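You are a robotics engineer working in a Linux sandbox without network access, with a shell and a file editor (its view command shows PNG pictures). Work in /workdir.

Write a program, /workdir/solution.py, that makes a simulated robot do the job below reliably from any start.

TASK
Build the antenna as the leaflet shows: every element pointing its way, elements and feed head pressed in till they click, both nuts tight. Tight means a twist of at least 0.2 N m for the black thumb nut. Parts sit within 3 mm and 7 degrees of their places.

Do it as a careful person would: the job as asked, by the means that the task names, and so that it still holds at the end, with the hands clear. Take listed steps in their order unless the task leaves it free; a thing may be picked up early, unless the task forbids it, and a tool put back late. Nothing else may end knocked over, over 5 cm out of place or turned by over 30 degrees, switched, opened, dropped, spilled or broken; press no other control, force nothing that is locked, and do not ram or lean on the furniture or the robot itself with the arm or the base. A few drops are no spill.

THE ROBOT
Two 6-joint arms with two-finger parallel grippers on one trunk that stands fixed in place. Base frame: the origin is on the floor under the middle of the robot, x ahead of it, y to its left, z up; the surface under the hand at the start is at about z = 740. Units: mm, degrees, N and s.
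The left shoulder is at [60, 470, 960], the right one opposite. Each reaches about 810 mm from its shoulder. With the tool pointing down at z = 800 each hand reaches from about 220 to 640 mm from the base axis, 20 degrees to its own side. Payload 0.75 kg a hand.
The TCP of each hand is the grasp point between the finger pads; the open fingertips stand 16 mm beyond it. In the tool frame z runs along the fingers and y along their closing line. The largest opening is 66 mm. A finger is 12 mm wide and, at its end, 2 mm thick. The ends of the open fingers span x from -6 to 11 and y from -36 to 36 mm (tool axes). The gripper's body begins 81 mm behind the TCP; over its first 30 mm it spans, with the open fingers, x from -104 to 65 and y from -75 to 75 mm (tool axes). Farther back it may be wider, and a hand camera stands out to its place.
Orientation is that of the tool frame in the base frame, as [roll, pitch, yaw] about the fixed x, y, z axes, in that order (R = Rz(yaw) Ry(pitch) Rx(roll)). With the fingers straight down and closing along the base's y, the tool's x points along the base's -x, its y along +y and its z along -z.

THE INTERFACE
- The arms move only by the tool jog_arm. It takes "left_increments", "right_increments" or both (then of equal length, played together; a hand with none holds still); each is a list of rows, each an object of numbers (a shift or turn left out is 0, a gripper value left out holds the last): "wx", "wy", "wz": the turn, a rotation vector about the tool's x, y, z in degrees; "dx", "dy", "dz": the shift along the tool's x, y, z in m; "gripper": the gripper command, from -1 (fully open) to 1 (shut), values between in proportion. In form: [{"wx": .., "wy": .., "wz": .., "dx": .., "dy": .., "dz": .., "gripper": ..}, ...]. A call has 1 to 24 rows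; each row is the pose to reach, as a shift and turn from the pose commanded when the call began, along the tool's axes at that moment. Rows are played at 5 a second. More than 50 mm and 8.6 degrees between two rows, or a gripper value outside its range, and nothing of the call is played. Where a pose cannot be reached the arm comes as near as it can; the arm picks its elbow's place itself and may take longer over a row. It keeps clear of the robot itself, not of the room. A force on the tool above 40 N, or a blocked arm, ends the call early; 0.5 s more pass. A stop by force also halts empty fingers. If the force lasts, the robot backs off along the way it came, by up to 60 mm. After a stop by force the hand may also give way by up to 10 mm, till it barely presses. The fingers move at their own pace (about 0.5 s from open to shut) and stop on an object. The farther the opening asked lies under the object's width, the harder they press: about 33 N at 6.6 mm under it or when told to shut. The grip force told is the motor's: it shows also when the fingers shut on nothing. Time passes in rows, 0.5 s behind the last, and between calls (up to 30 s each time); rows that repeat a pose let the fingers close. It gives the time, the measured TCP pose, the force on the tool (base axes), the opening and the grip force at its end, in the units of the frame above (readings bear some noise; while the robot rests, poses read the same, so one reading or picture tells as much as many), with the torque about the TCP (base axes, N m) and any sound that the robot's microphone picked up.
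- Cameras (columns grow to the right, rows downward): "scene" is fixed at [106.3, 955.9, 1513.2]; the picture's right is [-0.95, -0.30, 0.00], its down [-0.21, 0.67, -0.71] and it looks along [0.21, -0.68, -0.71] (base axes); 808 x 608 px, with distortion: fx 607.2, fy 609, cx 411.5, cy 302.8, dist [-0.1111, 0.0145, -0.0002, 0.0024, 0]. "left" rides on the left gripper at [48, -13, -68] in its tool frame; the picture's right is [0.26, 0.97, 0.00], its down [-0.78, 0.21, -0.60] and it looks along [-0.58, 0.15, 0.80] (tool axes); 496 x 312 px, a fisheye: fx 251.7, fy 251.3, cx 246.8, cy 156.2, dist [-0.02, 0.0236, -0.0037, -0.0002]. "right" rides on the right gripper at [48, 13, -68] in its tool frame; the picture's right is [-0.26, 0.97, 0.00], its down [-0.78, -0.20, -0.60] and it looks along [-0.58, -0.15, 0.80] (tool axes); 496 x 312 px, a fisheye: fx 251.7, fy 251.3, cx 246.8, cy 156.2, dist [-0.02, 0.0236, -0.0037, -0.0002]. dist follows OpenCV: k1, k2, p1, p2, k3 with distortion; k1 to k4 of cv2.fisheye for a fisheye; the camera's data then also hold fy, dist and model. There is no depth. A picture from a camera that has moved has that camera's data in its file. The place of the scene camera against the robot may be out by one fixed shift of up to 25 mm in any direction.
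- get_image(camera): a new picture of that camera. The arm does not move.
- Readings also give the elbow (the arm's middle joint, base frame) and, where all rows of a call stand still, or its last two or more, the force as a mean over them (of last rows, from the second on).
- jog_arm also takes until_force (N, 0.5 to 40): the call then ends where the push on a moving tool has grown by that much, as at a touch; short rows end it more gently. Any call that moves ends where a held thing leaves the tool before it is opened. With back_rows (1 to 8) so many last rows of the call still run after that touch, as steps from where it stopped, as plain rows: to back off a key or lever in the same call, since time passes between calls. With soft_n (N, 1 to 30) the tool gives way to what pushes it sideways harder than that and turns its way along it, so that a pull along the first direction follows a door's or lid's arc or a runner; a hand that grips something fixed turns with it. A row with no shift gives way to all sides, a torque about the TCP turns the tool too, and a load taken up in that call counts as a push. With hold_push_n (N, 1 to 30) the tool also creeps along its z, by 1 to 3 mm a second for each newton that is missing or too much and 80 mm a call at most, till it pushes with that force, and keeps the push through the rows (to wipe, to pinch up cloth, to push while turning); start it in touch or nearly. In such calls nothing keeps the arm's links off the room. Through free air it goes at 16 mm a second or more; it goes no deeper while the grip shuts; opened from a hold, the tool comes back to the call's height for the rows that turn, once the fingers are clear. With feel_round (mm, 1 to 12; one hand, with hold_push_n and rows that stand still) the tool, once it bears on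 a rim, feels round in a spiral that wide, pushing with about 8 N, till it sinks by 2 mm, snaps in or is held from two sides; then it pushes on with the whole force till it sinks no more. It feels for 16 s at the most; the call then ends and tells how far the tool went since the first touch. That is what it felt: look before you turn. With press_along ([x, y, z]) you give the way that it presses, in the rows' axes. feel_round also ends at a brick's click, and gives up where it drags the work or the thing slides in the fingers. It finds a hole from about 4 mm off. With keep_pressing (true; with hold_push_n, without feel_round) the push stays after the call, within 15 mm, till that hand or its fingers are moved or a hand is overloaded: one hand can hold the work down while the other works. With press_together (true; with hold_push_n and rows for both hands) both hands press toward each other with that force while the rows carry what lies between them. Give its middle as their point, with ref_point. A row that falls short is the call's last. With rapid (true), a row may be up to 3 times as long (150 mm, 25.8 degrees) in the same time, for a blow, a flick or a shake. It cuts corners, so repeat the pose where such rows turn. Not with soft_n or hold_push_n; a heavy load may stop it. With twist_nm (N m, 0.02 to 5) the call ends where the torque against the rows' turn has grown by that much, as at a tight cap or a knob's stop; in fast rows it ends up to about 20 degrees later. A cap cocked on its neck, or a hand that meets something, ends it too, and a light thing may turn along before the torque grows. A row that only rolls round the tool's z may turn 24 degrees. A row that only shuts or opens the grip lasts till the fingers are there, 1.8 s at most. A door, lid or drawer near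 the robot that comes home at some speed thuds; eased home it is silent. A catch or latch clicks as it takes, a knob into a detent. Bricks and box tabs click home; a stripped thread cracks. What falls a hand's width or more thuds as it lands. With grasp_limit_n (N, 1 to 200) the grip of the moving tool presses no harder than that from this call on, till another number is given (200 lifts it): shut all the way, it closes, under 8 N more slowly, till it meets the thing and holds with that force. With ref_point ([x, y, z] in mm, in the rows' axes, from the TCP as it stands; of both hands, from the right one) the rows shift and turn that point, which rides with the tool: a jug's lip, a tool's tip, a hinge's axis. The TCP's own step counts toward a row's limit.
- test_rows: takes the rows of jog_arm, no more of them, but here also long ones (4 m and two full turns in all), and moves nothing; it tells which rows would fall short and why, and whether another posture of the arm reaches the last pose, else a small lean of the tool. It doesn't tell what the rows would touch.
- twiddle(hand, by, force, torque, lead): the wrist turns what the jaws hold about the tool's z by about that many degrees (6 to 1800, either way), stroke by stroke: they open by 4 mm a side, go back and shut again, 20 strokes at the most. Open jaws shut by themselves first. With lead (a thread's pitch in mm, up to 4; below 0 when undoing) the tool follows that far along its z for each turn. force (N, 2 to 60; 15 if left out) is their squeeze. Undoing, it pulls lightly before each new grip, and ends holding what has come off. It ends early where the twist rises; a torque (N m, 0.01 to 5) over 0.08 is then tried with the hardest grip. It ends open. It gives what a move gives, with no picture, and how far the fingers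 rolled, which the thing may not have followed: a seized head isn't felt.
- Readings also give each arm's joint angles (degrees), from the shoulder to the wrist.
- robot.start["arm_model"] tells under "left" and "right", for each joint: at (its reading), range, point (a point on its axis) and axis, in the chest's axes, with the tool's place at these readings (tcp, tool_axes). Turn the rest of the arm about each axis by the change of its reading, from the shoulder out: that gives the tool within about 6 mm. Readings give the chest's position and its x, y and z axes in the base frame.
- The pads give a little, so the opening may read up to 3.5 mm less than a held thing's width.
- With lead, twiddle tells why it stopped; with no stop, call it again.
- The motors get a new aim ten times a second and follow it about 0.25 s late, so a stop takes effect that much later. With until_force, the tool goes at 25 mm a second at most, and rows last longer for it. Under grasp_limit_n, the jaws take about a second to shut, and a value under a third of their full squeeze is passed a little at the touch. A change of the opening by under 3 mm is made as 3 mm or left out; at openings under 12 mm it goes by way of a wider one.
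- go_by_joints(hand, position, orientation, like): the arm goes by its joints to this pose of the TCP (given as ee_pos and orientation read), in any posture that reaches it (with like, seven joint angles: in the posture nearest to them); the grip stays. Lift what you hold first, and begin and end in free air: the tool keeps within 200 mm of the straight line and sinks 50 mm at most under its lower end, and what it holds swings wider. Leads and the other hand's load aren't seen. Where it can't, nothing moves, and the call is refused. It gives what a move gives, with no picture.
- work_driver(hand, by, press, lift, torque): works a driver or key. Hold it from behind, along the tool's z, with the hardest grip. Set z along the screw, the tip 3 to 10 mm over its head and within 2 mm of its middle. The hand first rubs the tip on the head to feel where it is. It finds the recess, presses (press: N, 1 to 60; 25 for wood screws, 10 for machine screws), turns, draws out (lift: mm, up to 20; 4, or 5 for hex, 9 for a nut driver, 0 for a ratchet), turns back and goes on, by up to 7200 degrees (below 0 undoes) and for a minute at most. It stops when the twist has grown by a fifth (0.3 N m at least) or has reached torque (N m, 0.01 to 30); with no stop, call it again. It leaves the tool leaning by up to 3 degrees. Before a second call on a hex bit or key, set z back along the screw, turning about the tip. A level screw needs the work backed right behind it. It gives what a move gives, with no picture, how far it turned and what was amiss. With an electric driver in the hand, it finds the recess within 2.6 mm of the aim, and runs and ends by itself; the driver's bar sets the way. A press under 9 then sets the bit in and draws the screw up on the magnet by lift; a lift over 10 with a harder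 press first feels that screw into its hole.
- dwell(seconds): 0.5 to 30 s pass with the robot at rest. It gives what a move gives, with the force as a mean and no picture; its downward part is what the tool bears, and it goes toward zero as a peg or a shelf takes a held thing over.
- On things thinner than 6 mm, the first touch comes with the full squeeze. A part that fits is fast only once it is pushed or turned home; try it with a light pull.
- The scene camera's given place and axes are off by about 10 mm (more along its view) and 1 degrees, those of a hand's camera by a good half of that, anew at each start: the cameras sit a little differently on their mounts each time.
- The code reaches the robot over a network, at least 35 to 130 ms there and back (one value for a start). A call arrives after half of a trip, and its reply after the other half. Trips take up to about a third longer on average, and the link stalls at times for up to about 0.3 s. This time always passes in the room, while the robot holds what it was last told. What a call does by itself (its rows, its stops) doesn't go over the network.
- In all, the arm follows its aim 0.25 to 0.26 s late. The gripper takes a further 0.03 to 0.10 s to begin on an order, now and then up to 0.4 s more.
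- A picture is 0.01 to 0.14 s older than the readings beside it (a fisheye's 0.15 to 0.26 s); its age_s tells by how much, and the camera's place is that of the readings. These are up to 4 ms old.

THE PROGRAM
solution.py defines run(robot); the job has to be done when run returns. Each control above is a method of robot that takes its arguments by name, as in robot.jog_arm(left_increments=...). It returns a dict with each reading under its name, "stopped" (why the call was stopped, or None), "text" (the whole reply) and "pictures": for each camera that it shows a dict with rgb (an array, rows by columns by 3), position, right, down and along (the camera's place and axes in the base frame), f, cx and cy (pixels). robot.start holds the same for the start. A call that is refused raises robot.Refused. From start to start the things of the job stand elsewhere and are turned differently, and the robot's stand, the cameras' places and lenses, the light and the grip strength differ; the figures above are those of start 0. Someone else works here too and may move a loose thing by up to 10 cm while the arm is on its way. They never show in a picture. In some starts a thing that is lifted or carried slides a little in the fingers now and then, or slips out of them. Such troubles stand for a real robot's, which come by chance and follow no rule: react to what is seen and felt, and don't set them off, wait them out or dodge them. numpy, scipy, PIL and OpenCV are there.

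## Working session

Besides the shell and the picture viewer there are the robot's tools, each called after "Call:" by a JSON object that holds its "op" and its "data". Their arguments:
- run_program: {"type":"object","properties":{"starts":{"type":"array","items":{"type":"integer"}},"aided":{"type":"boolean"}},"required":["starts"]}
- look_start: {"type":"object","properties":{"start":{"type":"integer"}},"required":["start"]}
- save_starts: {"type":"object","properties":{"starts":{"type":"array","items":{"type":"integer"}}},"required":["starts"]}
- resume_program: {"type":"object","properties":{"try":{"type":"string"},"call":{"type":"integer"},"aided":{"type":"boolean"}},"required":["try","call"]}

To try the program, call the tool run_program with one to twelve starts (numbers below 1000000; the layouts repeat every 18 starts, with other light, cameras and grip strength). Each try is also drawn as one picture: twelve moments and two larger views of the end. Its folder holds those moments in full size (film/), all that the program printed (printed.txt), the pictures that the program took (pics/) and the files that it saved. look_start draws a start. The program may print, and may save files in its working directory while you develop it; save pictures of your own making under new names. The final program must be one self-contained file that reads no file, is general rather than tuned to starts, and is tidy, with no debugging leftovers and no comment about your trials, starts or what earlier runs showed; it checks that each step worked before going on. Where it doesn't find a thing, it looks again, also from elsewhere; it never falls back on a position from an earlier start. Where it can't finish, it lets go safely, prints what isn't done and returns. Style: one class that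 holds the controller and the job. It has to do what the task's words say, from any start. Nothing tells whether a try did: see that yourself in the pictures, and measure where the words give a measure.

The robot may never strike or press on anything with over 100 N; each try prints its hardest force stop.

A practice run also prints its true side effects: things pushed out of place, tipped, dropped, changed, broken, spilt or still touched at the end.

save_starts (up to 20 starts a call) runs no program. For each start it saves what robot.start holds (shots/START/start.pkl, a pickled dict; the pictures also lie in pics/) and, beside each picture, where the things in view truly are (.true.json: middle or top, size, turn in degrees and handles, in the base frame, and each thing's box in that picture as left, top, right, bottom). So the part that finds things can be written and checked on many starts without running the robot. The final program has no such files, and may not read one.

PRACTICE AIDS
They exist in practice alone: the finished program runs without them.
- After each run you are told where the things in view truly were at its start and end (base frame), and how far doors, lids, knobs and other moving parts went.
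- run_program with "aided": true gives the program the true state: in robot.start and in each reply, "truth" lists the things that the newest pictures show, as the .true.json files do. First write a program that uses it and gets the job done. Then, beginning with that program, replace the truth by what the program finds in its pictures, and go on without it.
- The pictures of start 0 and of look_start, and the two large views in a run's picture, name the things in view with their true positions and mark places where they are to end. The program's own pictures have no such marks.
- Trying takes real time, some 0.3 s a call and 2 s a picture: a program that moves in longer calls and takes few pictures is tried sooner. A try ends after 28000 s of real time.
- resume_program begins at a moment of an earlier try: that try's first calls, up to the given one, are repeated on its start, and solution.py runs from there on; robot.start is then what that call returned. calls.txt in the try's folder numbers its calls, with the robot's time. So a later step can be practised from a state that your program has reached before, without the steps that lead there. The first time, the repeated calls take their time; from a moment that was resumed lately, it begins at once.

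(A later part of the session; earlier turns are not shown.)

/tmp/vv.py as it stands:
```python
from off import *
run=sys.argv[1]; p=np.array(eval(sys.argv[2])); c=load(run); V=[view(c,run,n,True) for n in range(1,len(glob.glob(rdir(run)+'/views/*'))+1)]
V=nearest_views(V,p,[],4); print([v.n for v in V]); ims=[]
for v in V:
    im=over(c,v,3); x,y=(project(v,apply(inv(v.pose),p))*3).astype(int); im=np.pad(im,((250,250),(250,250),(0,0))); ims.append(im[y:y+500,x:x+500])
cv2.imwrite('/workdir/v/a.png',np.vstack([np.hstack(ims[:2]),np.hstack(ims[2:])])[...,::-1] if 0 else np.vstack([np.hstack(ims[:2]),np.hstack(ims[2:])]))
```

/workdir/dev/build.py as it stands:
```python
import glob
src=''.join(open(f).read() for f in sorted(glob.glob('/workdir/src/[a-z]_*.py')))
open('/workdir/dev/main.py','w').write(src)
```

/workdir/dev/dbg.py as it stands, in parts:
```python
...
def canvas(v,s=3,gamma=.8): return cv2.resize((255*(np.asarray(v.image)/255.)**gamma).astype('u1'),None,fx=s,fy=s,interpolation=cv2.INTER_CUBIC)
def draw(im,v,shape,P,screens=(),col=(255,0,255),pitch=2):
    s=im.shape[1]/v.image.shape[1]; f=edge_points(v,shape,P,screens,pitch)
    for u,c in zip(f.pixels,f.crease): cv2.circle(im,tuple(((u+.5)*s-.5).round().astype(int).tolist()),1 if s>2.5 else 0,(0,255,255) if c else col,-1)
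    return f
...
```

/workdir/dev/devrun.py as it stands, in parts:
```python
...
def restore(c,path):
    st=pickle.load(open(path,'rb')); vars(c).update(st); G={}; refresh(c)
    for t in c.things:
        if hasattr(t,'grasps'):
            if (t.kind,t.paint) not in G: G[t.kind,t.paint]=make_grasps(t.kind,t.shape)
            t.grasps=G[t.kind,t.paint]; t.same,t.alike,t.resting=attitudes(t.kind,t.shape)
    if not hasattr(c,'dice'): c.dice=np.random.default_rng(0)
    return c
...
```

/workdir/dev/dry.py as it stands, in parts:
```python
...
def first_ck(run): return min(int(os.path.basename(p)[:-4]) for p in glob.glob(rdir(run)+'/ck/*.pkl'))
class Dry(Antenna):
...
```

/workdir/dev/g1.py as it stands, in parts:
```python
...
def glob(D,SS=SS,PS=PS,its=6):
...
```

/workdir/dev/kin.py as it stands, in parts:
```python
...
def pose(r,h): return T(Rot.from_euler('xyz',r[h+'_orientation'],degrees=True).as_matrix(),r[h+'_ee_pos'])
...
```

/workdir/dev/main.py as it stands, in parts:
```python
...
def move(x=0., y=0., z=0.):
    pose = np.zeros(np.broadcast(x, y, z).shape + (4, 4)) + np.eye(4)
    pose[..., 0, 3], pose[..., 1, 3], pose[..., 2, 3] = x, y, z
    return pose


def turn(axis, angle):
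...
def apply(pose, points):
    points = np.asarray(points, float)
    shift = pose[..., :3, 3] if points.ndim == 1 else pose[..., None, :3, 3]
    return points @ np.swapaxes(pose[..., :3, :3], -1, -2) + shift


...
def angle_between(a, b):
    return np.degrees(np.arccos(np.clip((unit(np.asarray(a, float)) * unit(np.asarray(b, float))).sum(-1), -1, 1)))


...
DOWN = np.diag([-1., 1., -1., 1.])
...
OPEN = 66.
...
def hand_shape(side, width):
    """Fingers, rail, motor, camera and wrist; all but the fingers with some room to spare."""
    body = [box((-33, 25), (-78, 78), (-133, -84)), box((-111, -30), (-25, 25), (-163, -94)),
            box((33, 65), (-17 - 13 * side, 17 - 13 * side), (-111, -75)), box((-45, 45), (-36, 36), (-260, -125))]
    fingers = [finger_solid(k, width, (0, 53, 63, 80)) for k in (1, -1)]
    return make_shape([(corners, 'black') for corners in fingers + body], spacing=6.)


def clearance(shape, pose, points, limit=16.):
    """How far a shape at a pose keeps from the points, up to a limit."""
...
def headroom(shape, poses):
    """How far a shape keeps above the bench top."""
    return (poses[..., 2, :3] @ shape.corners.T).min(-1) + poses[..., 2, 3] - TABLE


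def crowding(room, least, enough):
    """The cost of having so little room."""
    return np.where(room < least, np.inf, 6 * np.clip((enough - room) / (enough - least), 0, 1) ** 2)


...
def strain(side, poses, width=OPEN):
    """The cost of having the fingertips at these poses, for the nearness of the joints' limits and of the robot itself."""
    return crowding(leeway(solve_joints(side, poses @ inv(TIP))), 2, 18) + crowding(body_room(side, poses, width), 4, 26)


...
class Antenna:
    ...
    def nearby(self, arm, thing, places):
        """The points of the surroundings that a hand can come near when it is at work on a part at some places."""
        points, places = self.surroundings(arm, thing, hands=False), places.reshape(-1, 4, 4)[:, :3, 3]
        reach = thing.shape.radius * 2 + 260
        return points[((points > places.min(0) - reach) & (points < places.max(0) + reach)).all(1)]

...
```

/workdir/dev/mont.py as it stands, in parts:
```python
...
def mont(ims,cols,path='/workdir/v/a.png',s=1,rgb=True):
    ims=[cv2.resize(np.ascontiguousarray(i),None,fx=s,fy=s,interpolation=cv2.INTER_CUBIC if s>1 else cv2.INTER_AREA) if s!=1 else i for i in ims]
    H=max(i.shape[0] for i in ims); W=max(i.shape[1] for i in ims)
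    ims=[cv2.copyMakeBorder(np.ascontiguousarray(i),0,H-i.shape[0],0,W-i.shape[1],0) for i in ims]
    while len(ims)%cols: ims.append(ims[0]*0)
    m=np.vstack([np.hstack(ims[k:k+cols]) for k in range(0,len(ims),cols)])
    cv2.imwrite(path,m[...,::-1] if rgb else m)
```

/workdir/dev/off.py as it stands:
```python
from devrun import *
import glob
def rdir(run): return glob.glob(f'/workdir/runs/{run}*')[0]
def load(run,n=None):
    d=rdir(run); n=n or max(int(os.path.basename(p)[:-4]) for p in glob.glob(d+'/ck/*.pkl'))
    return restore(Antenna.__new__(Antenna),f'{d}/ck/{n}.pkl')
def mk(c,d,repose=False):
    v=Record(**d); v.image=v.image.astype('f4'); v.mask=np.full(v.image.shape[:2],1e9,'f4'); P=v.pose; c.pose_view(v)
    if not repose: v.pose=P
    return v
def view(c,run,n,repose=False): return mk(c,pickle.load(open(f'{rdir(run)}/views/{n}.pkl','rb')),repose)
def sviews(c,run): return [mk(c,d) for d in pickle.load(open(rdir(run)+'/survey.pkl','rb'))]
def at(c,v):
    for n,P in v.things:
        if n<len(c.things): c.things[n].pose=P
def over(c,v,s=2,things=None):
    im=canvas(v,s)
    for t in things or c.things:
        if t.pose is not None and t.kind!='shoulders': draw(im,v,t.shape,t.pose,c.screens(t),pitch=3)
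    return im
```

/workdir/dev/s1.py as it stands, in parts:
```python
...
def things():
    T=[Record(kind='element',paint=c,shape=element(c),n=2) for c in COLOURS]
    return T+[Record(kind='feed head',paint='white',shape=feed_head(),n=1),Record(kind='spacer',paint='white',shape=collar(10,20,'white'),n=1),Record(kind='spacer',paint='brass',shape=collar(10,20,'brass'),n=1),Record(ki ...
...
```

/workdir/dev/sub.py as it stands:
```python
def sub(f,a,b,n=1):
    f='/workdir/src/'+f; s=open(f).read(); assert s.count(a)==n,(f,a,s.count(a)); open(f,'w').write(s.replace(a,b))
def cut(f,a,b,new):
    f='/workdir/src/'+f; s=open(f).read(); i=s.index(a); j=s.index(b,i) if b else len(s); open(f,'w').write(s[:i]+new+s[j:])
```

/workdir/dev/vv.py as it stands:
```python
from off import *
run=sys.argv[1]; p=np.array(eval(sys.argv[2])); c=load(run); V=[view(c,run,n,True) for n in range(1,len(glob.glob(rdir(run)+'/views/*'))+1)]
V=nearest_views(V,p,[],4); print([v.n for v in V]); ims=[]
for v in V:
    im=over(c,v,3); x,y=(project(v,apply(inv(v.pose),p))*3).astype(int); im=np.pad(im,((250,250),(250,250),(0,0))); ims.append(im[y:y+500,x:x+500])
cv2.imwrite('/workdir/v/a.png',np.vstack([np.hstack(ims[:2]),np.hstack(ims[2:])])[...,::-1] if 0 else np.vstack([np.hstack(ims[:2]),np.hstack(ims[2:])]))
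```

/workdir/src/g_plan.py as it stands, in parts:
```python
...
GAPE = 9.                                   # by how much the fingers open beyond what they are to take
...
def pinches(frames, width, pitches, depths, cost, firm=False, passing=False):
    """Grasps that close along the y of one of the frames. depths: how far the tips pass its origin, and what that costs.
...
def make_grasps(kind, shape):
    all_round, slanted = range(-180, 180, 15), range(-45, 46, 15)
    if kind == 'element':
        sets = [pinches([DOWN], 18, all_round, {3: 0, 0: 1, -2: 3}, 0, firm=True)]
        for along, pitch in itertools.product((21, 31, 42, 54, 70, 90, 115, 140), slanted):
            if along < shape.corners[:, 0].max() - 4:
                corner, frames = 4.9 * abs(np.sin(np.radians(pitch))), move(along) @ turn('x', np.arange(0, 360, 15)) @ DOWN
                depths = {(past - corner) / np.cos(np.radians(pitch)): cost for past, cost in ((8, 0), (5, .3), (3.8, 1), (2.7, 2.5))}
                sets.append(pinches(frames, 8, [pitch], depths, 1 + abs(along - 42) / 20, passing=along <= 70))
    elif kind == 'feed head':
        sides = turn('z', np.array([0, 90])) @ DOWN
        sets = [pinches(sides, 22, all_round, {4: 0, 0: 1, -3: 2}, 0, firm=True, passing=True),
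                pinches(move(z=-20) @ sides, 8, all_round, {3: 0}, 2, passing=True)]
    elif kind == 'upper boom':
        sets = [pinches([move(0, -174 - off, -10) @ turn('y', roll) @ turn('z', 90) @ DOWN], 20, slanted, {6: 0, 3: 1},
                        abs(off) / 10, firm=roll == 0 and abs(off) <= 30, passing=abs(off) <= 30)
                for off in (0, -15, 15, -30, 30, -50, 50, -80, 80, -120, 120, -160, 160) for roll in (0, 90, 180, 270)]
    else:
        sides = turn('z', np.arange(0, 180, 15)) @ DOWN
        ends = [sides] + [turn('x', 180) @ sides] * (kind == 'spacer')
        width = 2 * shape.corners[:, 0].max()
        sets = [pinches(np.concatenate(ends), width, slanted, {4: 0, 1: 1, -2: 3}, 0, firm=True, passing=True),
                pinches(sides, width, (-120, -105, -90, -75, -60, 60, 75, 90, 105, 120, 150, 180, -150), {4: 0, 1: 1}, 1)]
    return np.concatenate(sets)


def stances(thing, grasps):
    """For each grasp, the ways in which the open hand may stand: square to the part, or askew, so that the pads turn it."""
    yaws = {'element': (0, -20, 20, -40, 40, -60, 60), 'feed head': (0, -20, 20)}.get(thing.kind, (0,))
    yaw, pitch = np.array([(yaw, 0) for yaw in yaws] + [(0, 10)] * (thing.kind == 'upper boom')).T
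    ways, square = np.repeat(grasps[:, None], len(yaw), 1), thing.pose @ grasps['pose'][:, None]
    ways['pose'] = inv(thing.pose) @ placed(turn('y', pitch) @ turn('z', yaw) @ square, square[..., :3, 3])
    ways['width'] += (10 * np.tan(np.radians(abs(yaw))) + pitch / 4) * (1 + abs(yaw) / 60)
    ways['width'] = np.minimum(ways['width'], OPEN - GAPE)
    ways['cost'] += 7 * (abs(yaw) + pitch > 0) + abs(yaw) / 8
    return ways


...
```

View /workdir/v/a.png

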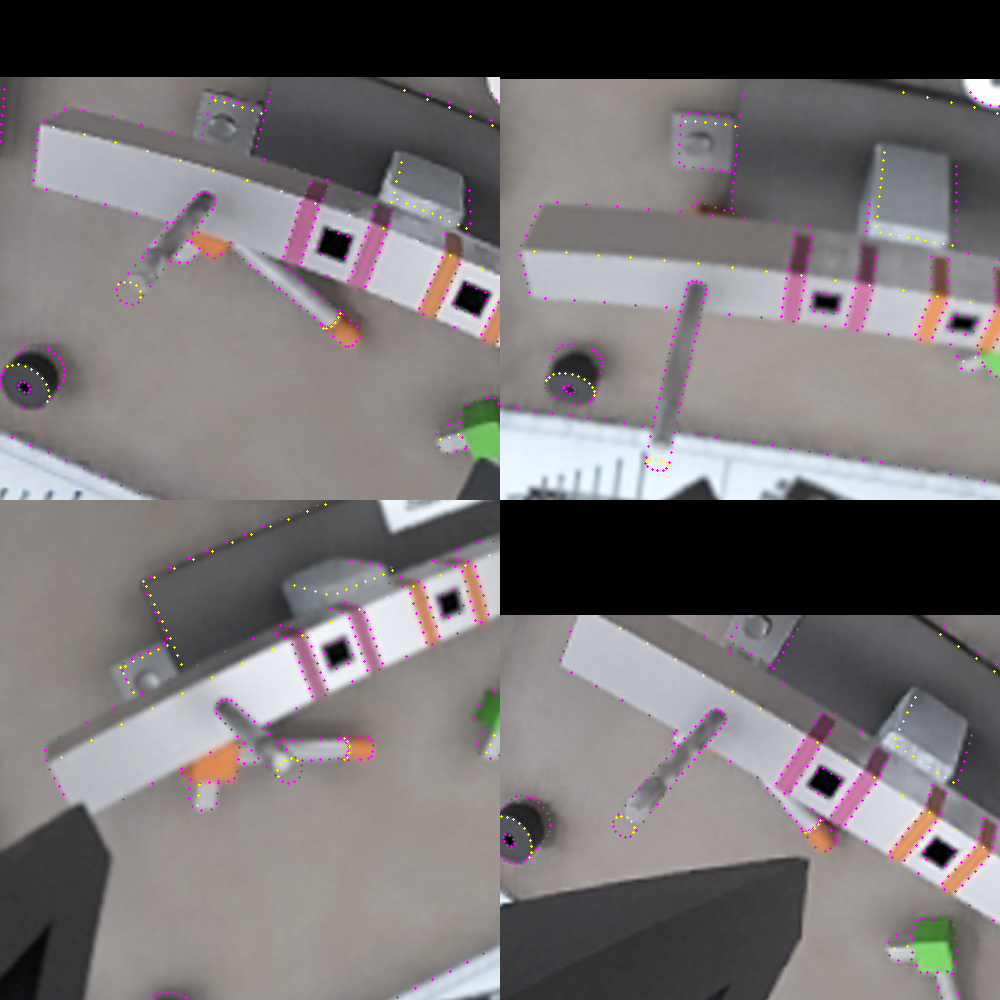

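```bash
cd /workdir/dev; sed -i 's/np.vstack(\[np.hstack(ims\[:2\]),np.hstack(ims\[2:\])\])\[...,::-1\] if 0 else np.vstack(\[np.hstack(ims\[:2\]),np.hstack(ims\[2:\])\])/np.vstack([np.hstack(ims[:2]),np.hstack(ims[2:])])[...,::-1]/' vv.py; cat > /tmp/bf.py <<'EOF'
from dry import *
for r,n in [(6,12),(8,10)]:
    run=f'028_start{r}'; c=restore(Dry.__new__(Dry),f'{rdir(run)}/ck/{first_ck(run)}.pkl'); t=c.things[n]; end=t.shape.corners[:,0].max()
    yaw0=np.degrees(np.arctan2(t.pose[1,0],t.pose[0,0]))
    al,yaw,pitch,roll,flip=(a.ravel() for a in np.meshgrid(np.r_[0,np.arange(21,end-4,6),end-6],np.arange(-70,71,10),np.arange(-55,56,5),(-20,-10,0,10,20),(0,180)))
    pt=apply(t.pose,np.c_[al,0*al,0*al])
    P=move(*pt.T)@turn('z',yaw0+yaw)@turn('x',roll)@DOWN@turn('y',pitch)@turn('z',flip)@move(z=0)
    for a in c.arms:
        pts=c.nearby(a,t,t.pose); st_=strain(a.side,P,30); res=[]
        for i in np.nonzero(np.isfinite(st_))[0]:
            for op in (17,24,32,42,54,66):
                if op<(27 if al[i]==0 else 17): continue
                h=hand_shape(a.side,op)
                if headroom(h,P[i])<.5: break
                if clearance(hand_shape(a.side,op-4),inv(t.pose)@P[i],t.shape.cloud,2)<.8: continue
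                room=min(clearance(h,P[i]@move(z=-b),pts,10) for b in (0,10,24,40))
                if room>-1: res.append((round(float(crowding(room,1,7)+st_[i]+abs(yaw[i])/8+abs(roll[i])/10),1),round(room,1),round(st_[i],1),int(al[i]),int(yaw[i]),int(pitch[i]),int(roll[i]),int(flip[i]),op))
                break
        print(r,a.name,len(res),'cost room strain along yaw pitch roll flip op'); [print('   ',*x) for x in sorted(res)[:7]]
EOF
export OMP_NUM_THREADS=1 OPENBLAS_NUM_THREADS=1; PYTHONPATH=. python3 /tmp/bf.py
```

```text
Traceback (most recent call last):
  File "/tmp/bf.py", line 1, in <module>
    from dry import *
  File "/workdir/dev/dry.py", line 1, in <module>
    from off import *
  File "/workdir/dev/off.py", line 1, in <module>
    from devrun import *
  File "/workdir/dev/devrun.py", line 2, in <module>
    from dbg import *
  File "/workdir/dev/dbg.py", line 2, in <module>
    from main import *
  File "/workdir/dev/main.py", line 6, in <module>
    import cv2
ModuleNotFoundError: No module named 'cv2'
```

```bash
cd /workdir/dev; echo $PYTHONPATH; cp /tmp/bf.py bf.py; export OMP_NUM_THREADS=1 OPENBLAS_NUM_THREADS=1; python3 bf.py
```

```text
6 left 63 cost room strain along yaw pitch roll flip op
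    10.3 10 4.1 0 50 -50 0 0 42
    10.3 10 4.3 0 40 -45 10 0 42
    10.4 10 3.1 0 50 -40 10 180 42
    10.4 10 4.4 0 40 -50 10 0 42
    10.5 10 3.0 0 60 -45 0 0 32
    10.6 10 3.3 0 50 -40 10 0 42
    10.7 10 3.4 0 50 -45 10 0 42
6 right 0 cost room strain along yaw pitch roll flip op
8 left 2 cost room strain along yaw pitch roll flip op
    inf -0.8 4.6 66 30 30 -10 0 24
    inf -0.7 5.4 66 30 25 -10 0 24
8 right 5 cost room strain along yaw pitch roll flip op
    inf -1.0 5.2 0 10 -45 -10 180 54
    inf -0.7 4.9 0 10 -45 -10 0 54
    inf -0.6 5.3 0 20 -40 -20 0 42
    inf -0.5 4.8 0 10 -50 -10 0 54
    inf -0.3 5.6 0 20 -40 -20 180 42
```

```bash
cd /workdir/dev; ls /workdir/runs | tail -22 | tr '\n' ' '; cat sv.py; cat > /tmp/x.py <<'EOF'
from off import *
for run in ['022','023','024','025','026','027']:
  for d in glob.glob(f'/workdir/runs/{run}_*'):
    for p in sorted(glob.glob(d+'/views/*.pkl')):
        v=pickle.load(open(p,'rb')); o=v['arms'][v['side']>0]; q=apply(inv(v['pose']),apply(o[0],(0,0,-90)))
        if q[2]>60 and angle_between(q,(0,0,1))<38 and norm(q)<330: print(d[-10:],v['n'],q.round(),end='; ')
EOF
cp /tmp/x.py x.py; python3 x.py
```

```text
018_start0 019_start0 020_start0 021_start0 022_start0 023_start0 023_start25 024_start0 025_start0 025_start25 026_start0 027_start0 028_start0 028_start1 028_start2 028_start3 028_start4 028_start5 028_start6 028_start7 028_start8 029_start6 from off import *
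def shown(run,ns,cols=2,s=1.4,ck=None,rows=312):
    c=load(ck or run); ims=[]
    for n in ns:
        v=view(c,run,n); at(c,v); im=over(c,v,s)[:int(rows*s)]; cv2.putText(im,str(n),(5,20),0,.7,(255,255,0),2); ims.append(im)
    mont(ims,cols)
if __name__=='__main__': shown(sys.argv[1],list(map(int,sys.argv[2:])))
```

```bash
cd /workdir/dev; cat > x.py <<'EOF'
from off import *
L=[]
for d in sorted(glob.glob(f'/workdir/runs/0[12]*_*')):
    for p in sorted(glob.glob(d+'/views/*.pkl')):
        v=pickle.load(open(p,'rb'))
        if 'arms' not in v: continue
        o=v['arms'][v['side']>0]; q=apply(inv(v['pose']),apply(o[0],(0,0,-90)))
        if q[2]>20 and norm(q)<380: L.append((angle_between(q,(0,0,1)),d,v))
L.sort(key=lambda x:x[0]); print([(round(a),d[-10:],v['n']) for a,d,v in L[:14]])
c=load('028_start0'); ims=[]
for a,d,v in L[:12:3]:
    V=mk(c,v); im=canvas(V,2,.45); o=v['arms'][v['side']>0]; draw(im,V,hand_shape(-v['side'],round(o[1])),o[0],pitch=4); ims.append(im)
mont(ims,2)
EOF
python3 x.py
```

```text
[(34, '016_start0', 76), (34, '016_start0', 75), (34, '016_start0', 74), (36, '014_start0', 61), (37, '016_start0', 61), (37, '015_start0', 61), (37, '016_start0', 67), (46, '016_start0', 68)]
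```

View /workdir/v/a.png

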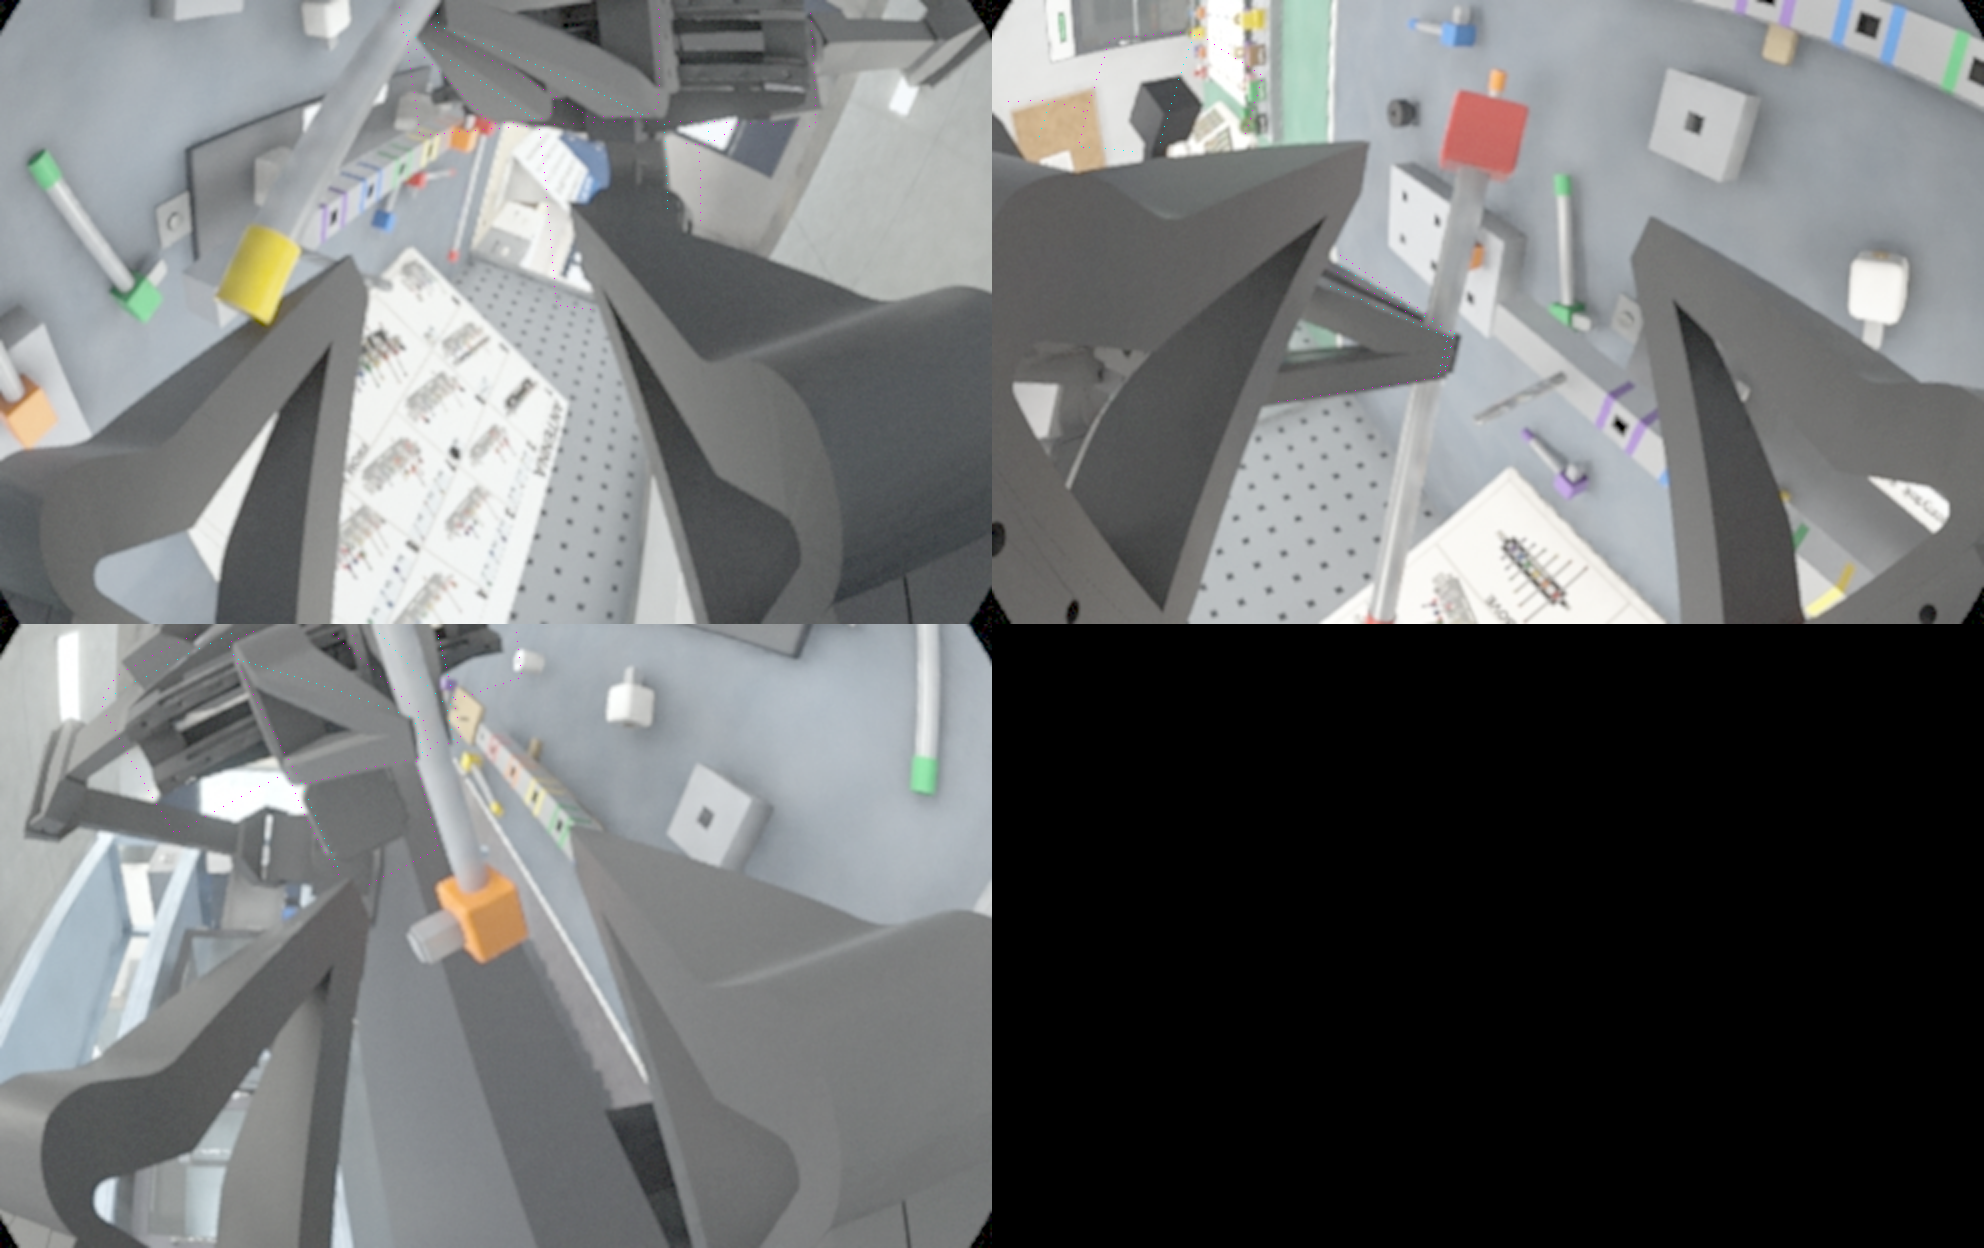

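```bash
cd /workdir/dev; cat > bf.py <<'EOF'
from dry import *
for r,n in [(8,10)]:
    run=f'028_start{r}'; c=restore(Dry.__new__(Dry),f'{rdir(run)}/ck/{first_ck(run)}.pkl'); t=c.things[n]; end=t.shape.corners[:,0].max()
    yaw0=np.degrees(np.arctan2(t.pose[1,0],t.pose[0,0]))
    al,yaw,pitch,roll,flip,dep=(a.ravel() for a in np.meshgrid(np.r_[0,end-12,end-5],np.arange(-60,61,10),np.arange(-55,56,5),(-30,-20,-10,0,10,20,30),(0,180),(-3,0,3)))
    pt=apply(t.pose,np.c_[al,0*al,-6.*(al==0)])
    P=move(*pt.T)@turn('z',yaw0+yaw)@turn('x',roll)@DOWN@turn('y',pitch)@turn('z',flip)@move(z=dep)
    for a in c.arms:
        pts=c.nearby(a,t,t.pose); st_=strain(a.side,P,30); res=[]
        for i in np.nonzero(np.isfinite(st_))[0]:
            for op in (17,24,32,37,42,54,66):
                if op<(37 if al[i]==0 else 17): continue
                h=hand_shape(a.side,op)
                if headroom(h,P[i])<.5: break
                if clearance(hand_shape(a.side,op-4),inv(t.pose)@P[i],t.shape.cloud,2)<.8: continue
                room=min(clearance(h,P[i]@move(z=-b),pts,10) for b in (0,10,24,40))
                if room>-1: res.append((-round(room,1),round(st_[i],1),int(al[i]),int(yaw[i]),int(pitch[i]),int(roll[i]),int(flip[i]),int(dep[i]),op))
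                break
        print(r,a.name,len(res),'-room strain along yaw pitch roll flip depth op'); [print('   ',*x) for x in sorted(res)[:14]]
EOF
export OMP_NUM_THREADS=1 OPENBLAS_NUM_THREADS=1; python3 bf.py
```

```text
8 left 9 -room strain along yaw pitch roll flip depth op
    -1.5 5.9 67 -60 -5 -30 180 -3 17
    0.1 2.3 0 40 25 -30 0 3 42
    0.2 2.0 0 40 25 -30 0 0 42
    0.4 1.7 0 40 25 -30 0 -3 42
    0.4 5.4 67 30 25 -10 0 0 24
    0.5 4.6 67 30 30 -10 0 0 24
    0.6 4.5 0 60 30 -30 0 -3 42
    0.8 4.8 0 60 30 -30 0 0 42
    0.9 2.6 0 40 20 -30 0 -3 42
8 right 13 -room strain along yaw pitch roll flip depth op
    0.1 1.6 0 10 -25 -30 0 -3 42
    0.2 2.4 0 20 -25 -30 180 -3 42
    0.4 2.1 0 10 -25 -30 0 3 42
    0.4 2.3 0 20 -25 -30 180 3 42
    0.6 1.8 0 10 -25 -30 0 0 42
    0.6 5.2 0 -60 -5 30 180 -3 37
    0.7 1.7 0 20 -20 -30 180 -3 42
    0.8 1.7 0 20 -20 -30 0 -3 42
    0.9 1.2 0 30 -20 -30 180 0 42
    0.9 2.8 0 10 -20 -30 0 -3 42
    1.0 1.6 0 -40 -30 10 180 -3 42
    1.0 1.6 0 20 -20 -30 180 0 42
    1.0 1.9 0 20 -20 -30 180 3 42
```

```bash
cd /workdir/dev; cat > bf.py <<'EOF'
from dry import *
run='028_start8'; c=restore(Dry.__new__(Dry),f'{rdir(run)}/ck/{first_ck(run)}.pkl'); t=c.things[10]
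head,l,spin=(a.ravel() for a in np.meshgrid(np.arange(0,360,15),np.arange(0,61,7.5),np.arange(0,360,15)))
R=turn('z',head)@turn('y',-l)@turn('z',spin)@DOWN; h=hand_shape(1,0)
for a in c.arms:
    pts=c.nearby(a,t,t.pose); h=hand_shape(a.side,0); print(a.name,'x:',list(range(470,620,15)))
    for y in range(90,-61,-15):
        row=[]
        for x in range(470,620,15):
            P=move(x,y,750 if x<550 and y>-20 else 744)@R; s=strain(a.side,P,0)+np.where(headroom(h,P)>.5,0,np.inf)
            row.append(max([clearance(h,P[i],pts,12) for i in np.nonzero(np.isfinite(s))[0]],default=-9))
        print('%4d'%y,' '.join('%3.0f'%v if v>.5 else '  .' for v in row))
EOF
export OMP_NUM_THREADS=1 OPENBLAS_NUM_THREADS=1; python3 bf.py
```

```text
left x: [470, 485, 500, 515, 530, 545, 560, 575, 590, 605]
  90   2   2   1   .   .   2   7   7   1   .
  75   1   2   .   .   .   3   3   1   .   .
  60   2   2   .   .   .   3   1   1   .   .
  45   2   2   .   .   .   .   .   .   .   .
  30   2   1   1   .   .   .   .   .   .   .
  15   2   2   1   .   .   .   .   .   .   .
   0   2   1   1   .   .   .   .   .   .   .
 -15  12  10   2   .   .   .   .   .   .   .
 -30  12  11   4   .   .   .   .   .   .   .
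 -45  12   8   2   .   .   .   .   .   .   .
 -60  12   5   .   .   .   .   .   .   .   .
right x: [470, 485, 500, 515, 530, 545, 560, 575, 590, 605]
  90   .   .   .   .   .   .   .   .   .   .
  75   .   1   .   .   .   .   .   .   .   .
  60   2   1   .   .   .   .   .   .   .   .
  45   2   1   .   .   .   .   .   .   .   .
  30   2   1   1   .   .   .   .   .   .   .
  15   2   2   1   .   .   .   .   .   .   .
   0   2   1   2   .   .   .   .   .   .   .
 -15  12  11   2   .   .   .   .   .   .   .
 -30  12  12   6   .   .   .   5   1   1   .
 -45  12  12   7   1   5   7  10   7   6   7
 -60  12  12  11   9   9  11  12  12  12  10
```

```bash
cd /workdir/dev; cat > ed.py <<'EOF'
from sub import *
sub('g_plan.py',"""        sets = [pinches([DOWN], 18, all_round, {3: 0, 0: 1, -2: 3}, 0, firm=True)]
        for along, pitch in itertools.product((21, 31, 42, 54, 70, 90, 115, 140), slanted):
            if along < shape.corners[:, 0].max() - 4:
""","""        end = shape.corners[:, 0].max()
        sets = [pinches([DOWN], 18, all_round, {3: 0, 0: 1, -2: 3}, 0, firm=True),
                pinches([move(z=-6) @ turn('x', 90) @ DOWN], 28, all_round, {3: 0}, 5)]
        for along, pitch in itertools.product((21, 31, 42, 54, 70, 90, 115, end - 6), slanted):
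            if along < end - 4:
""")
sub('g_plan.py',"""    ways['width'] += (10 * np.tan(np.radians(abs(yaw))) + pitch / 4) * (1 + abs(yaw) / 60)
    ways['width'] = np.minimum(ways['width'], OPEN - GAPE)
""","""    ways['width'] = np.minimum(ways['width'] + abs(yaw) * (ways['width'] < 10) / 3 + (abs(yaw) + pitch) / 4, OPEN - GAPE)
""")
EOF
python3 ed.py; python3 build.py; export OMP_NUM_THREADS=1 OPENBLAS_NUM_THREADS=1; python3 dry.py 028_start6; echo 18 > stop.txt; cat ../solution.py
```

```text
028_start6 34+49+14s <4 blue element10 [498, 131, 751] pl*24 L[384, -34]> <5 purple element12 [606, 54, 750] pl*40 L[351, 348]> <12 orange element5 [556, 241, 750] pl31 L[235, -76]> <14 green element8 [354, 269, 750] pl3 L[488, 653]> <17 white feed head19 [538, 283, 751] pl0 L[324, 266]> 24/3 22/3 23/3 18/2 14/2 26/3 1/1 3/1 10/1* 11/1 6/1 33/4 17/2 10/2 21/3 22/3 25/3 9/1
import sys; sys.path.insert(0,'/workdir/dev')
from t4 import run
```

Call:
{"op": "run_program", "data": {"starts": [0,1,3,6]}}

```text
start 0: the program ran to its end; ended at 3092 s after 1642 calls; force stops 2, the hardest at 41 N; side effects: none; picture: runs/030_start0/film.png
truly, at the start (base frame, mm): upper boom middle [268.0, 174.0, 758.0], turned -90.0 degrees; red antenna element middle [568.0, 428.0, 747.0], turned 74.0 degrees; red antenna element middle [595.0, -278.0, 747.0], turned -4.0 degrees; orange antenna element middle [579.0, 236.0, 747.0], turned 180.0 degrees; orange antenna element middle [404.0, -77.0, 761.0], turned 89.0 degrees; yellow antenna element middle [206.0, 367.0, 747.0], turned -98.0 degrees; yellow antenna element middle [494.0, 118.0, 752.0], turned -75.0 degrees; green antenna element middle [369.0, 593.0, 747.0], turned -87.0 degrees; green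 antenna element middle [431.0, -7.0, 747.0], turned -158.0 degrees; blue antenna element middle [543.0, 315.0, 747.0], turned 141.0 degrees; blue antenna element middle [315.0, -173.0, 747.0], turned -91.0 degrees; purple antenna element middle [248.0, 598.0, 748.0], turned -170.0 degrees; purple antenna element middle [589.0, 21.0, 748.0], turned -87.0 degrees; brass spacer middle [258.0, 646.0, 750.0], turned -179.0 degrees; white spacer middle [352.0, 327.0, 750.0], turned 5.0 degrees; black thumb nut middle [260.0, -161.0, 756.0], turned 130.0 degrees
truly, at the end (base frame, mm): upper boom middle [268.0, 174.0, 758.0], turned -90.0 degrees; red antenna element middle [520.0, 326.0, 812.0], turned -89.0 degrees; red antenna element middle [595.0, -278.0, 747.0], turned -4.0 degrees; orange antenna element middle [392.0, 268.0, 812.0], turned 90.0 degrees; orange antenna element middle [404.0, -77.0, 761.0], turned 89.0 degrees; yellow antenna element middle [206.0, 367.0, 747.0], turned -98.0 degrees; green antenna element middle [369.0, 593.0, 747.0], turned -87.0 degrees; green antenna element middle [411.0, 171.0, 812.0], turned 90.0 degrees; blue antenna element middle [482.0, 129.0, 812.0], turned -90.0 degrees; blue antenna element middle [315.0, -173.0, 747.0], turned -91.0 degrees; purple antenna element middle [247.0, 598.0, 748.0], turned -170.0 degrees; purple antenna element middle [425.0, 89.0, 812.0], turned 90.0 degrees; white spacer middle [450.0, 52.0, 820.0], turned -120.0 degrees; black thumb nut middle [260.0, -161.0, 756.0], turned 130.0 degrees; black thumb nut middle [398.0, -213.0, 748.0], turned 118.0 degrees; feed head middle [352.0, 151.0, 751.0], turned 16.0 degrees

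start 1: the program ran to its end; ended at 3625 s after 2121 calls; force stops 0; side effects: none; picture: runs/030_start1/film.png
truly, at the start (base frame, mm): upper boom middle [253.0, 264.0, 758.0], turned -94.0 degrees; red antenna element middle [391.0, 365.0, 747.0], turned 81.0 degrees; red antenna element middle [580.0, 53.0, 747.0], turned 6.0 degrees; orange antenna element middle [545.0, 524.0, 747.0], turned 91.0 degrees; orange antenna element middle [514.0, 143.0, 747.0], turned 86.0 degrees; yellow antenna element middle [410.0, 787.0, 747.0], turned 161.0 degrees; yellow antenna element middle [611.0, -137.0, 747.0], turned -28.0 degrees; green antenna element middle [353.0, 501.0, 747.0], turned 13.0 degrees; green antenna element middle [343.0, 64.0, 747.0], turned 154.0 degrees; blue antenna element middle [705.0, 652.0, 747.0], turned 109.0 degrees; blue antenna element middle [275.0, -145.0, 747.0], turned -9.0 degrees; purple antenna element middle [604.0, 679.0, 748.0], turned -140.0 degrees; purple antenna element middle [587.0, 163.0, 748.0], turned -160.0 degrees; brass spacer middle [590.0, 421.0, 750.0], turned -57.0 degrees; white spacer middle [570.0, 342.0, 750.0], turned 159.0 degrees; black thumb nut middle [440.0, 87.0, 748.0], turned -77.0 degrees
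truly, at the end (base frame, mm): upper boom middle [450.0, 290.0, 840.0], turned -90.0 degrees; red antenna element middle [520.0, 425.0, 812.0], turned -90.0 degrees; red antenna element middle [580.0, 53.0, 747.0], turned 6.0 degrees; orange antenna element middle [545.0, 524.0, 747.0], turned 91.0 degrees; orange antenna element middle [392.0, 368.0, 812.0], turned 90.0 degrees; yellow antenna element middle [498.0, 317.0, 812.0], turned -90.0 degrees; yellow antenna element middle [611.0, -137.0, 747.0], turned -28.0 degrees; green antenna element middle [411.0, 271.0, 812.0], turned 90.0 degrees; green antenna element middle [341.0, 62.0, 747.0], turned 158.0 degrees; blue antenna element middle [705.0, 652.0, 747.0], turned 109.0 degrees; blue antenna element middle [481.0, 229.0, 812.0], turned -90.0 degrees; purple antenna element middle [604.0, 679.0, 748.0], turned -140.0 degrees; purple antenna element middle [425.0, 189.0, 812.0], turned 90.0 degrees; brass spacer middle [450.0, 464.0, 820.0], turned -75.0 degrees; white spacer middle [450.0, 152.0, 820.0], turned 158.0 degrees; black thumb nut middle [450.0, 464.0, 858.0], turned 175.0 degrees

start 3: the program ran to its end; ended at 1644 s after 767 calls; force stops 3, the hardest at 54 N; side effects: none; picture: runs/030_start3/film.png
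truly, at the start (base frame, mm): upper boom middle [296.0, 211.0, 750.0], turned 90.0 degrees; red antenna element middle [511.0, 422.0, 747.0], turned -18.0 degrees; red antenna element middle [585.0, -113.0, 747.0], turned -13.0 degrees; orange antenna element middle [388.0, 221.0, 751.0], turned 108.0 degrees; orange antenna element middle [318.0, -284.0, 747.0], turned -78.0 degrees; yellow antenna element middle [575.0, 238.0, 747.0], turned -55.0 degrees; yellow antenna element middle [547.0, 29.0, 747.0], turned 156.0 degrees; green antenna element middle [282.0, 645.0, 747.0], turned 171.0 degrees; green antenna element middle [637.0, -243.0, 747.0], turned 168.0 degrees; blue antenna element middle [567.0, 576.0, 747.0], turned -100.0 degrees; blue antenna element middle [269.0, -24.0, 753.0], turned 103.0 degrees; purple antenna element middle [333.0, 468.0, 761.0], turned -119.0 degrees; purple antenna element middle [336.0, -151.0, 748.0], turned -163.0 degrees; brass spacer middle [327.0, 229.0, 750.0], turned -158.0 degrees; white spacer middle [643.0, 504.0, 750.0], turned 16.0 degrees; black thumb nut middle [227.0, 32.0, 748.0], turned -136.0 degrees
truly, at the end (base frame, mm): upper boom middle [296.0, 211.0, 750.0], turned 90.0 degrees; red antenna element middle [521.0, 325.0, 812.0], turned -90.0 degrees; red antenna element middle [585.0, -113.0, 747.0], turned -13.0 degrees; orange antenna element middle [392.0, 268.0, 812.0], turned 90.0 degrees; orange antenna element middle [318.0, -284.0, 747.0], turned -78.0 degrees; yellow antenna element middle [498.0, 217.0, 812.0], turned -90.0 degrees; yellow antenna element middle [463.0, 565.0, 747.0], turned 134.0 degrees; green antenna element middle [411.0, 173.0, 812.0], turned 87.0 degrees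; green antenna element middle [637.0, -243.0, 747.0], turned 168.0 degrees; blue antenna element middle [567.0, 576.0, 747.0], turned -100.0 degrees; blue antenna element middle [481.0, 129.0, 812.0], turned -90.0 degrees; purple antenna element middle [425.0, 89.0, 812.0], turned 89.0 degrees; purple antenna element middle [336.0, -151.0, 748.0], turned -163.0 degrees; white spacer middle [643.0, 504.0, 750.0], turned 16.0 degrees; black thumb nut middle [227.0, 32.0, 748.0], turned -136.0 degrees; black thumb nut middle [428.0, -19.0, 748.0], turned 12.0 degrees

start 6: the program ran to its end; ended at 295 s after 124 calls; force stops 0; side effects: antenna blue is still touched; picture: runs/030_start6/film.png
truly, at the start (base frame, mm): upper boom middle [239.0, 223.0, 758.0], turned -86.0 degrees; red antenna element middle [363.0, 594.0, 747.0], turned 86.0 degrees; red antenna element middle [622.0, -69.0, 760.0], turned -90.0 degrees; orange antenna element middle [397.0, 205.0, 747.0], turned 92.0 degrees; orange antenna element middle [581.0, 185.0, 747.0], turned -59.0 degrees; yellow antenna element middle [562.0, 372.0, 747.0], turned 40.0 degrees; yellow antenna element middle [341.0, -144.0, 751.0], turned -78.0 degrees; green antenna element middle [335.0, 233.0, 747.0], turned -111.0 degrees; green antenna element middle [407.0, 81.0, 752.0], turned 133.0 degrees; blue antenna element middle [593.0, 492.0, 747.0], turned -95.0 degrees; blue antenna element middle [482.0, 101.0, 752.0], turned 0.0 degrees; purple antenna element middle [276.0, 620.0, 748.0], turned 97.0 degrees; purple antenna element middle [590.0, 30.0, 748.0], turned -113.0 degrees; brass spacer middle [324.0, 381.0, 750.0], turned 89.0 degrees; white spacer middle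 [306.0, 446.0, 750.0], turned 37.0 degrees; black thumb nut middle [423.0, -97.0, 748.0], turned -23.0 degrees
truly, at the end (base frame, mm): upper boom middle [239.0, 223.0, 758.0], turned -86.0 degrees; red antenna element middle [363.0, 594.0, 747.0], turned 86.0 degrees; red antenna element middle [622.0, -69.0, 760.0], turned -90.0 degrees; orange antenna element middle [581.0, 185.0, 747.0], turned -59.0 degrees; yellow antenna element middle [562.0, 372.0, 747.0], turned 40.0 degrees; yellow antenna element middle [341.0, -144.0, 751.0], turned -78.0 degrees; green antenna element middle [335.0, 233.0, 747.0], turned -111.0 degrees; green antenna element middle [407.0, 81.0, 752.0], turned 133.0 degrees; blue antenna element middle [593.0, 492.0, 747.0], turned -95.0 degrees; blue antenna element middle [272.0, 542.0, 1004.0], turned 130.0 degrees; purple antenna element middle [276.0, 620.0, 748.0], turned 97.0 degrees; purple antenna element middle [590.0, 30.0, 748.0], turned -113.0 degrees; brass spacer middle [324.0, 381.0, 750.0], turned 89.0 degrees; white spacer middle [306.0, 446.0, 750.0], turned 37.0 degrees; black thumb nut middle [423.0, -97.0, 748.0], turned -23.0 degrees; black thumb nut middle [327.0, -260.0, 748.0], turned -46.0 degrees
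```

```bash
cd /workdir; for s in 0 1 3 6; do echo "=== $s"; grep -n "^!!\|^== ck\|Traceback\|Error\|search" runs/030_start$s/notes.txt | cut -c1-150 | sed 's/real=[0-9]* //' | head -44; done
```

```text
=== 0
2:== ck 100 survey t=198 cpu=37 view=30
31:== ck 201 step 0 red element t=428 cpu=81 view=41
50:== ck 257 step 1 orange element t=540 cpu=83 view=48
80:!! the left arm was stopped: stopped in row 2 (left hand): the force on the tool passed its limit at 41 N (the readings are from after the stop); t
83:!! the yellow element has shifted in the left hand
98:== ck 400 step 2 yellow element t=877 cpu=98 view=63
117:== ck 454 step 3 green element t=976 cpu=99 view=69
152:== ck 568 step 4 blue element t=1287 cpu=108 view=84
154:  search purple element13 ...
155:  search purple element13 [324.3, 588.0, 750.7, -90.0, 5.7, -106.0]
175:== ck 634 step 5 purple element t=1409 cpu=113 view=93
193:== ck 682 step 6 brass spacer t=1484 cpu=118 view=98
207:!! the left arm was stopped: it fell short
213:!! the left arm was stopped: stopped in row 4 (left hand): the force on the tool passed its limit at 40 N (the readings are from after the stop); 
216:!! the left arm was stopped: stopped in row 6 (left hand): the held thing left the tool; the commanded pose is now the measured one
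217:!! the white spacer slipped out of the left hand
218:  search white spacer15 ...
219:!! the white spacer is not to be found
220:  search white spacer15 ...
221:!! the white spacer is not to be found
222:  search white spacer15 ...
223:  search white spacer15 [357.7, 142.9, 767.4, 90.0, -0.0, 46.6]
225:  search white spacer15 ...
226:!! the white spacer is not to be found
227:  search white spacer15 ...
228:  search white spacer15 [360.5, 151.5, 749.8, 90.0, -0.0, 21.7]
235:!! the left hand missed the white spacer
237:  search white spacer15 ...
238:!! the white spacer is not to be found
239:  search white spacer15 ...
240:!! the white spacer is not to be found
241:  search white spacer15 ...
242:!! the white spacer is not to be found
243:!! Not done: white spacer, many upper boom, black nut, black nut, red element, orange element, yellow element, green element, blue element, purple
=== 1
2:== ck 100 survey t=190 cpu=38 view=30
10:  search white spacer15 ...
11:  search white spacer15 [563.4, 346.0, 750.2, -0.0, 0.0, -0.7]
13:!! the white spacer cannot be brought to its place
42:== ck 230 step 0 red element t=477 cpu=99 view=46
69:!! the orange element cannot be brought to its place
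86:== ck 364 step 1 orange element t=802 cpu=108 view=65
113:== ck 455 step 2 yellow element t=999 cpu=113 view=76
132:== ck 511 step 3 green element t=1104 cpu=115 view=83
148:== ck 562 step 4 blue element t=1191 cpu=117 view=89
167:== ck 627 step 5 purple element t=1307 cpu=120 view=96
174:!! the left arm was stopped: stopped in row 7 (left hand): the held thing left the tool; the commanded pose is now the measured one
175:!! the brass spacer slipped out of the left hand
176:  search brass spacer14 ...
177:  search brass spacer14 [413.9, 123.4, 749.9, 90.0, -0.0, 105.9]
190:== ck 675 step 6 brass spacer t=1387 cpu=128 view=105
206:== ck 713 step 7 white spacer t=1446 cpu=129 view=110
219:== ck 752 step 8 many upper boom t=1495 cpu=131 view=115
238:== ck 905 step 9 black nut t=1795 cpu=133 view=121
248:!! the black nut has shifted in the right hand
259:!! the black nut is not at its place
260:  search black nut18 ...
261:!! the black nut is not to be found
262:  search black nut18 ...
263:!! the black nut is not to be found
264:  search black nut18 ...
265:!! the black nut is not to be found
266:  search black nut18 ...
267:!! the black nut is not to be found
268:  search black nut18 ...
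269:!! the black nut is not to be found
270:  search black nut18 ...
271:!! the black nut is not to be found
272:  search black nut18 ...
273:!! the black nut is not to be found
274:  search black nut18 ...
275:!! the black nut is not to be found
276:!! Not done: black nut, red element, orange element, yellow element, green element, blue element, purple element, white feed head
=== 3
2:== ck 99 survey t=188 cpu=39 view=30
42:== ck 223 step 0 red element t=463 cpu=88 view=43
61:== ck 289 step 1 orange element t=580 cpu=91 view=50
90:!! the yellow element cannot be brought to its place
107:== ck 448 step 2 yellow element t=980 cpu=100 view=69
132:== ck 535 step 3 green element t=1168 cpu=104 view=79
148:== ck 580 step 4 blue element t=1257 cpu=106 view=85
170:!! the left arm was stopped: it fell short
171:!! the left arm was stopped: it fell short
174:!! the purple element has shifted in the left hand
197:== ck 697 step 5 purple element t=1508 cpu=114 view=99
204:!! the left arm was stopped: stopped in row 5 (left hand): the force on the tool passed its limit at 54 N (the readings are from after the stop); 
207:!! the left arm was stopped: stopped in row 3 (left hand): the held thing left the tool; the commanded pose is now the measured one
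208:!! the brass spacer slipped out of the left hand
209:  search brass spacer14 ...
210:  search brass spacer14 [462.8, 138.2, 757.5, 90.0, 0.0, 142.8]
214:!! the brass spacer cannot be brought to its place
218:!! the brass spacer cannot be brought to its place
222:!! the brass spacer cannot be brought to its place
226:!! the brass spacer cannot be brought to its place
230:!! the brass spacer cannot be brought to its place
234:!! the brass spacer cannot be brought to its place
238:!! the brass spacer cannot be brought to its place
242:!! the brass spacer cannot be brought to its place
243:!! Not done: brass spacer, white spacer, many upper boom, black nut, black nut, red element, orange element, yellow element, green element, blue e
=== 6
2:== ck 101 survey t=198 cpu=39 view=30
10:!! the blue element cannot be brought to its place
16:!! the left hand finds no place to lay its part down
20:!! the left hand finds no place to lay its part down
24:!! the left hand finds no place to lay its part down
28:!! the left hand finds no place to lay its part down
32:!! the left hand finds no place to lay its part down
36:!! the left hand finds no place to lay its part down
40:!! the left hand finds no place to lay its part down
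44:!! the left hand finds no place to lay its part down
48:!! the left hand finds no place to lay its part down
51:!! the left hand finds no place to lay its part down
54:!! the left hand finds no place to lay its part down
57:!! the left hand finds no place to lay its part down
60:!! the left hand finds no place to lay its part down
63:!! the left hand finds no place to lay its part down
66:!! the left hand finds no place to lay its part down
69:!! the left hand finds no place to lay its part down
72:!! the left hand finds no place to lay its part down
75:!! the left hand finds no place to lay its part down
78:!! the left hand finds no place to lay its part down
81:!! the left hand finds no place to lay its part down
84:!! the left hand finds no place to lay its part down
87:!! the left hand finds no place to lay its part down
88:!! Not done: red element, orange element, yellow element, green element, blue element, purple element, brass spacer, white spacer, many upper boom,
```

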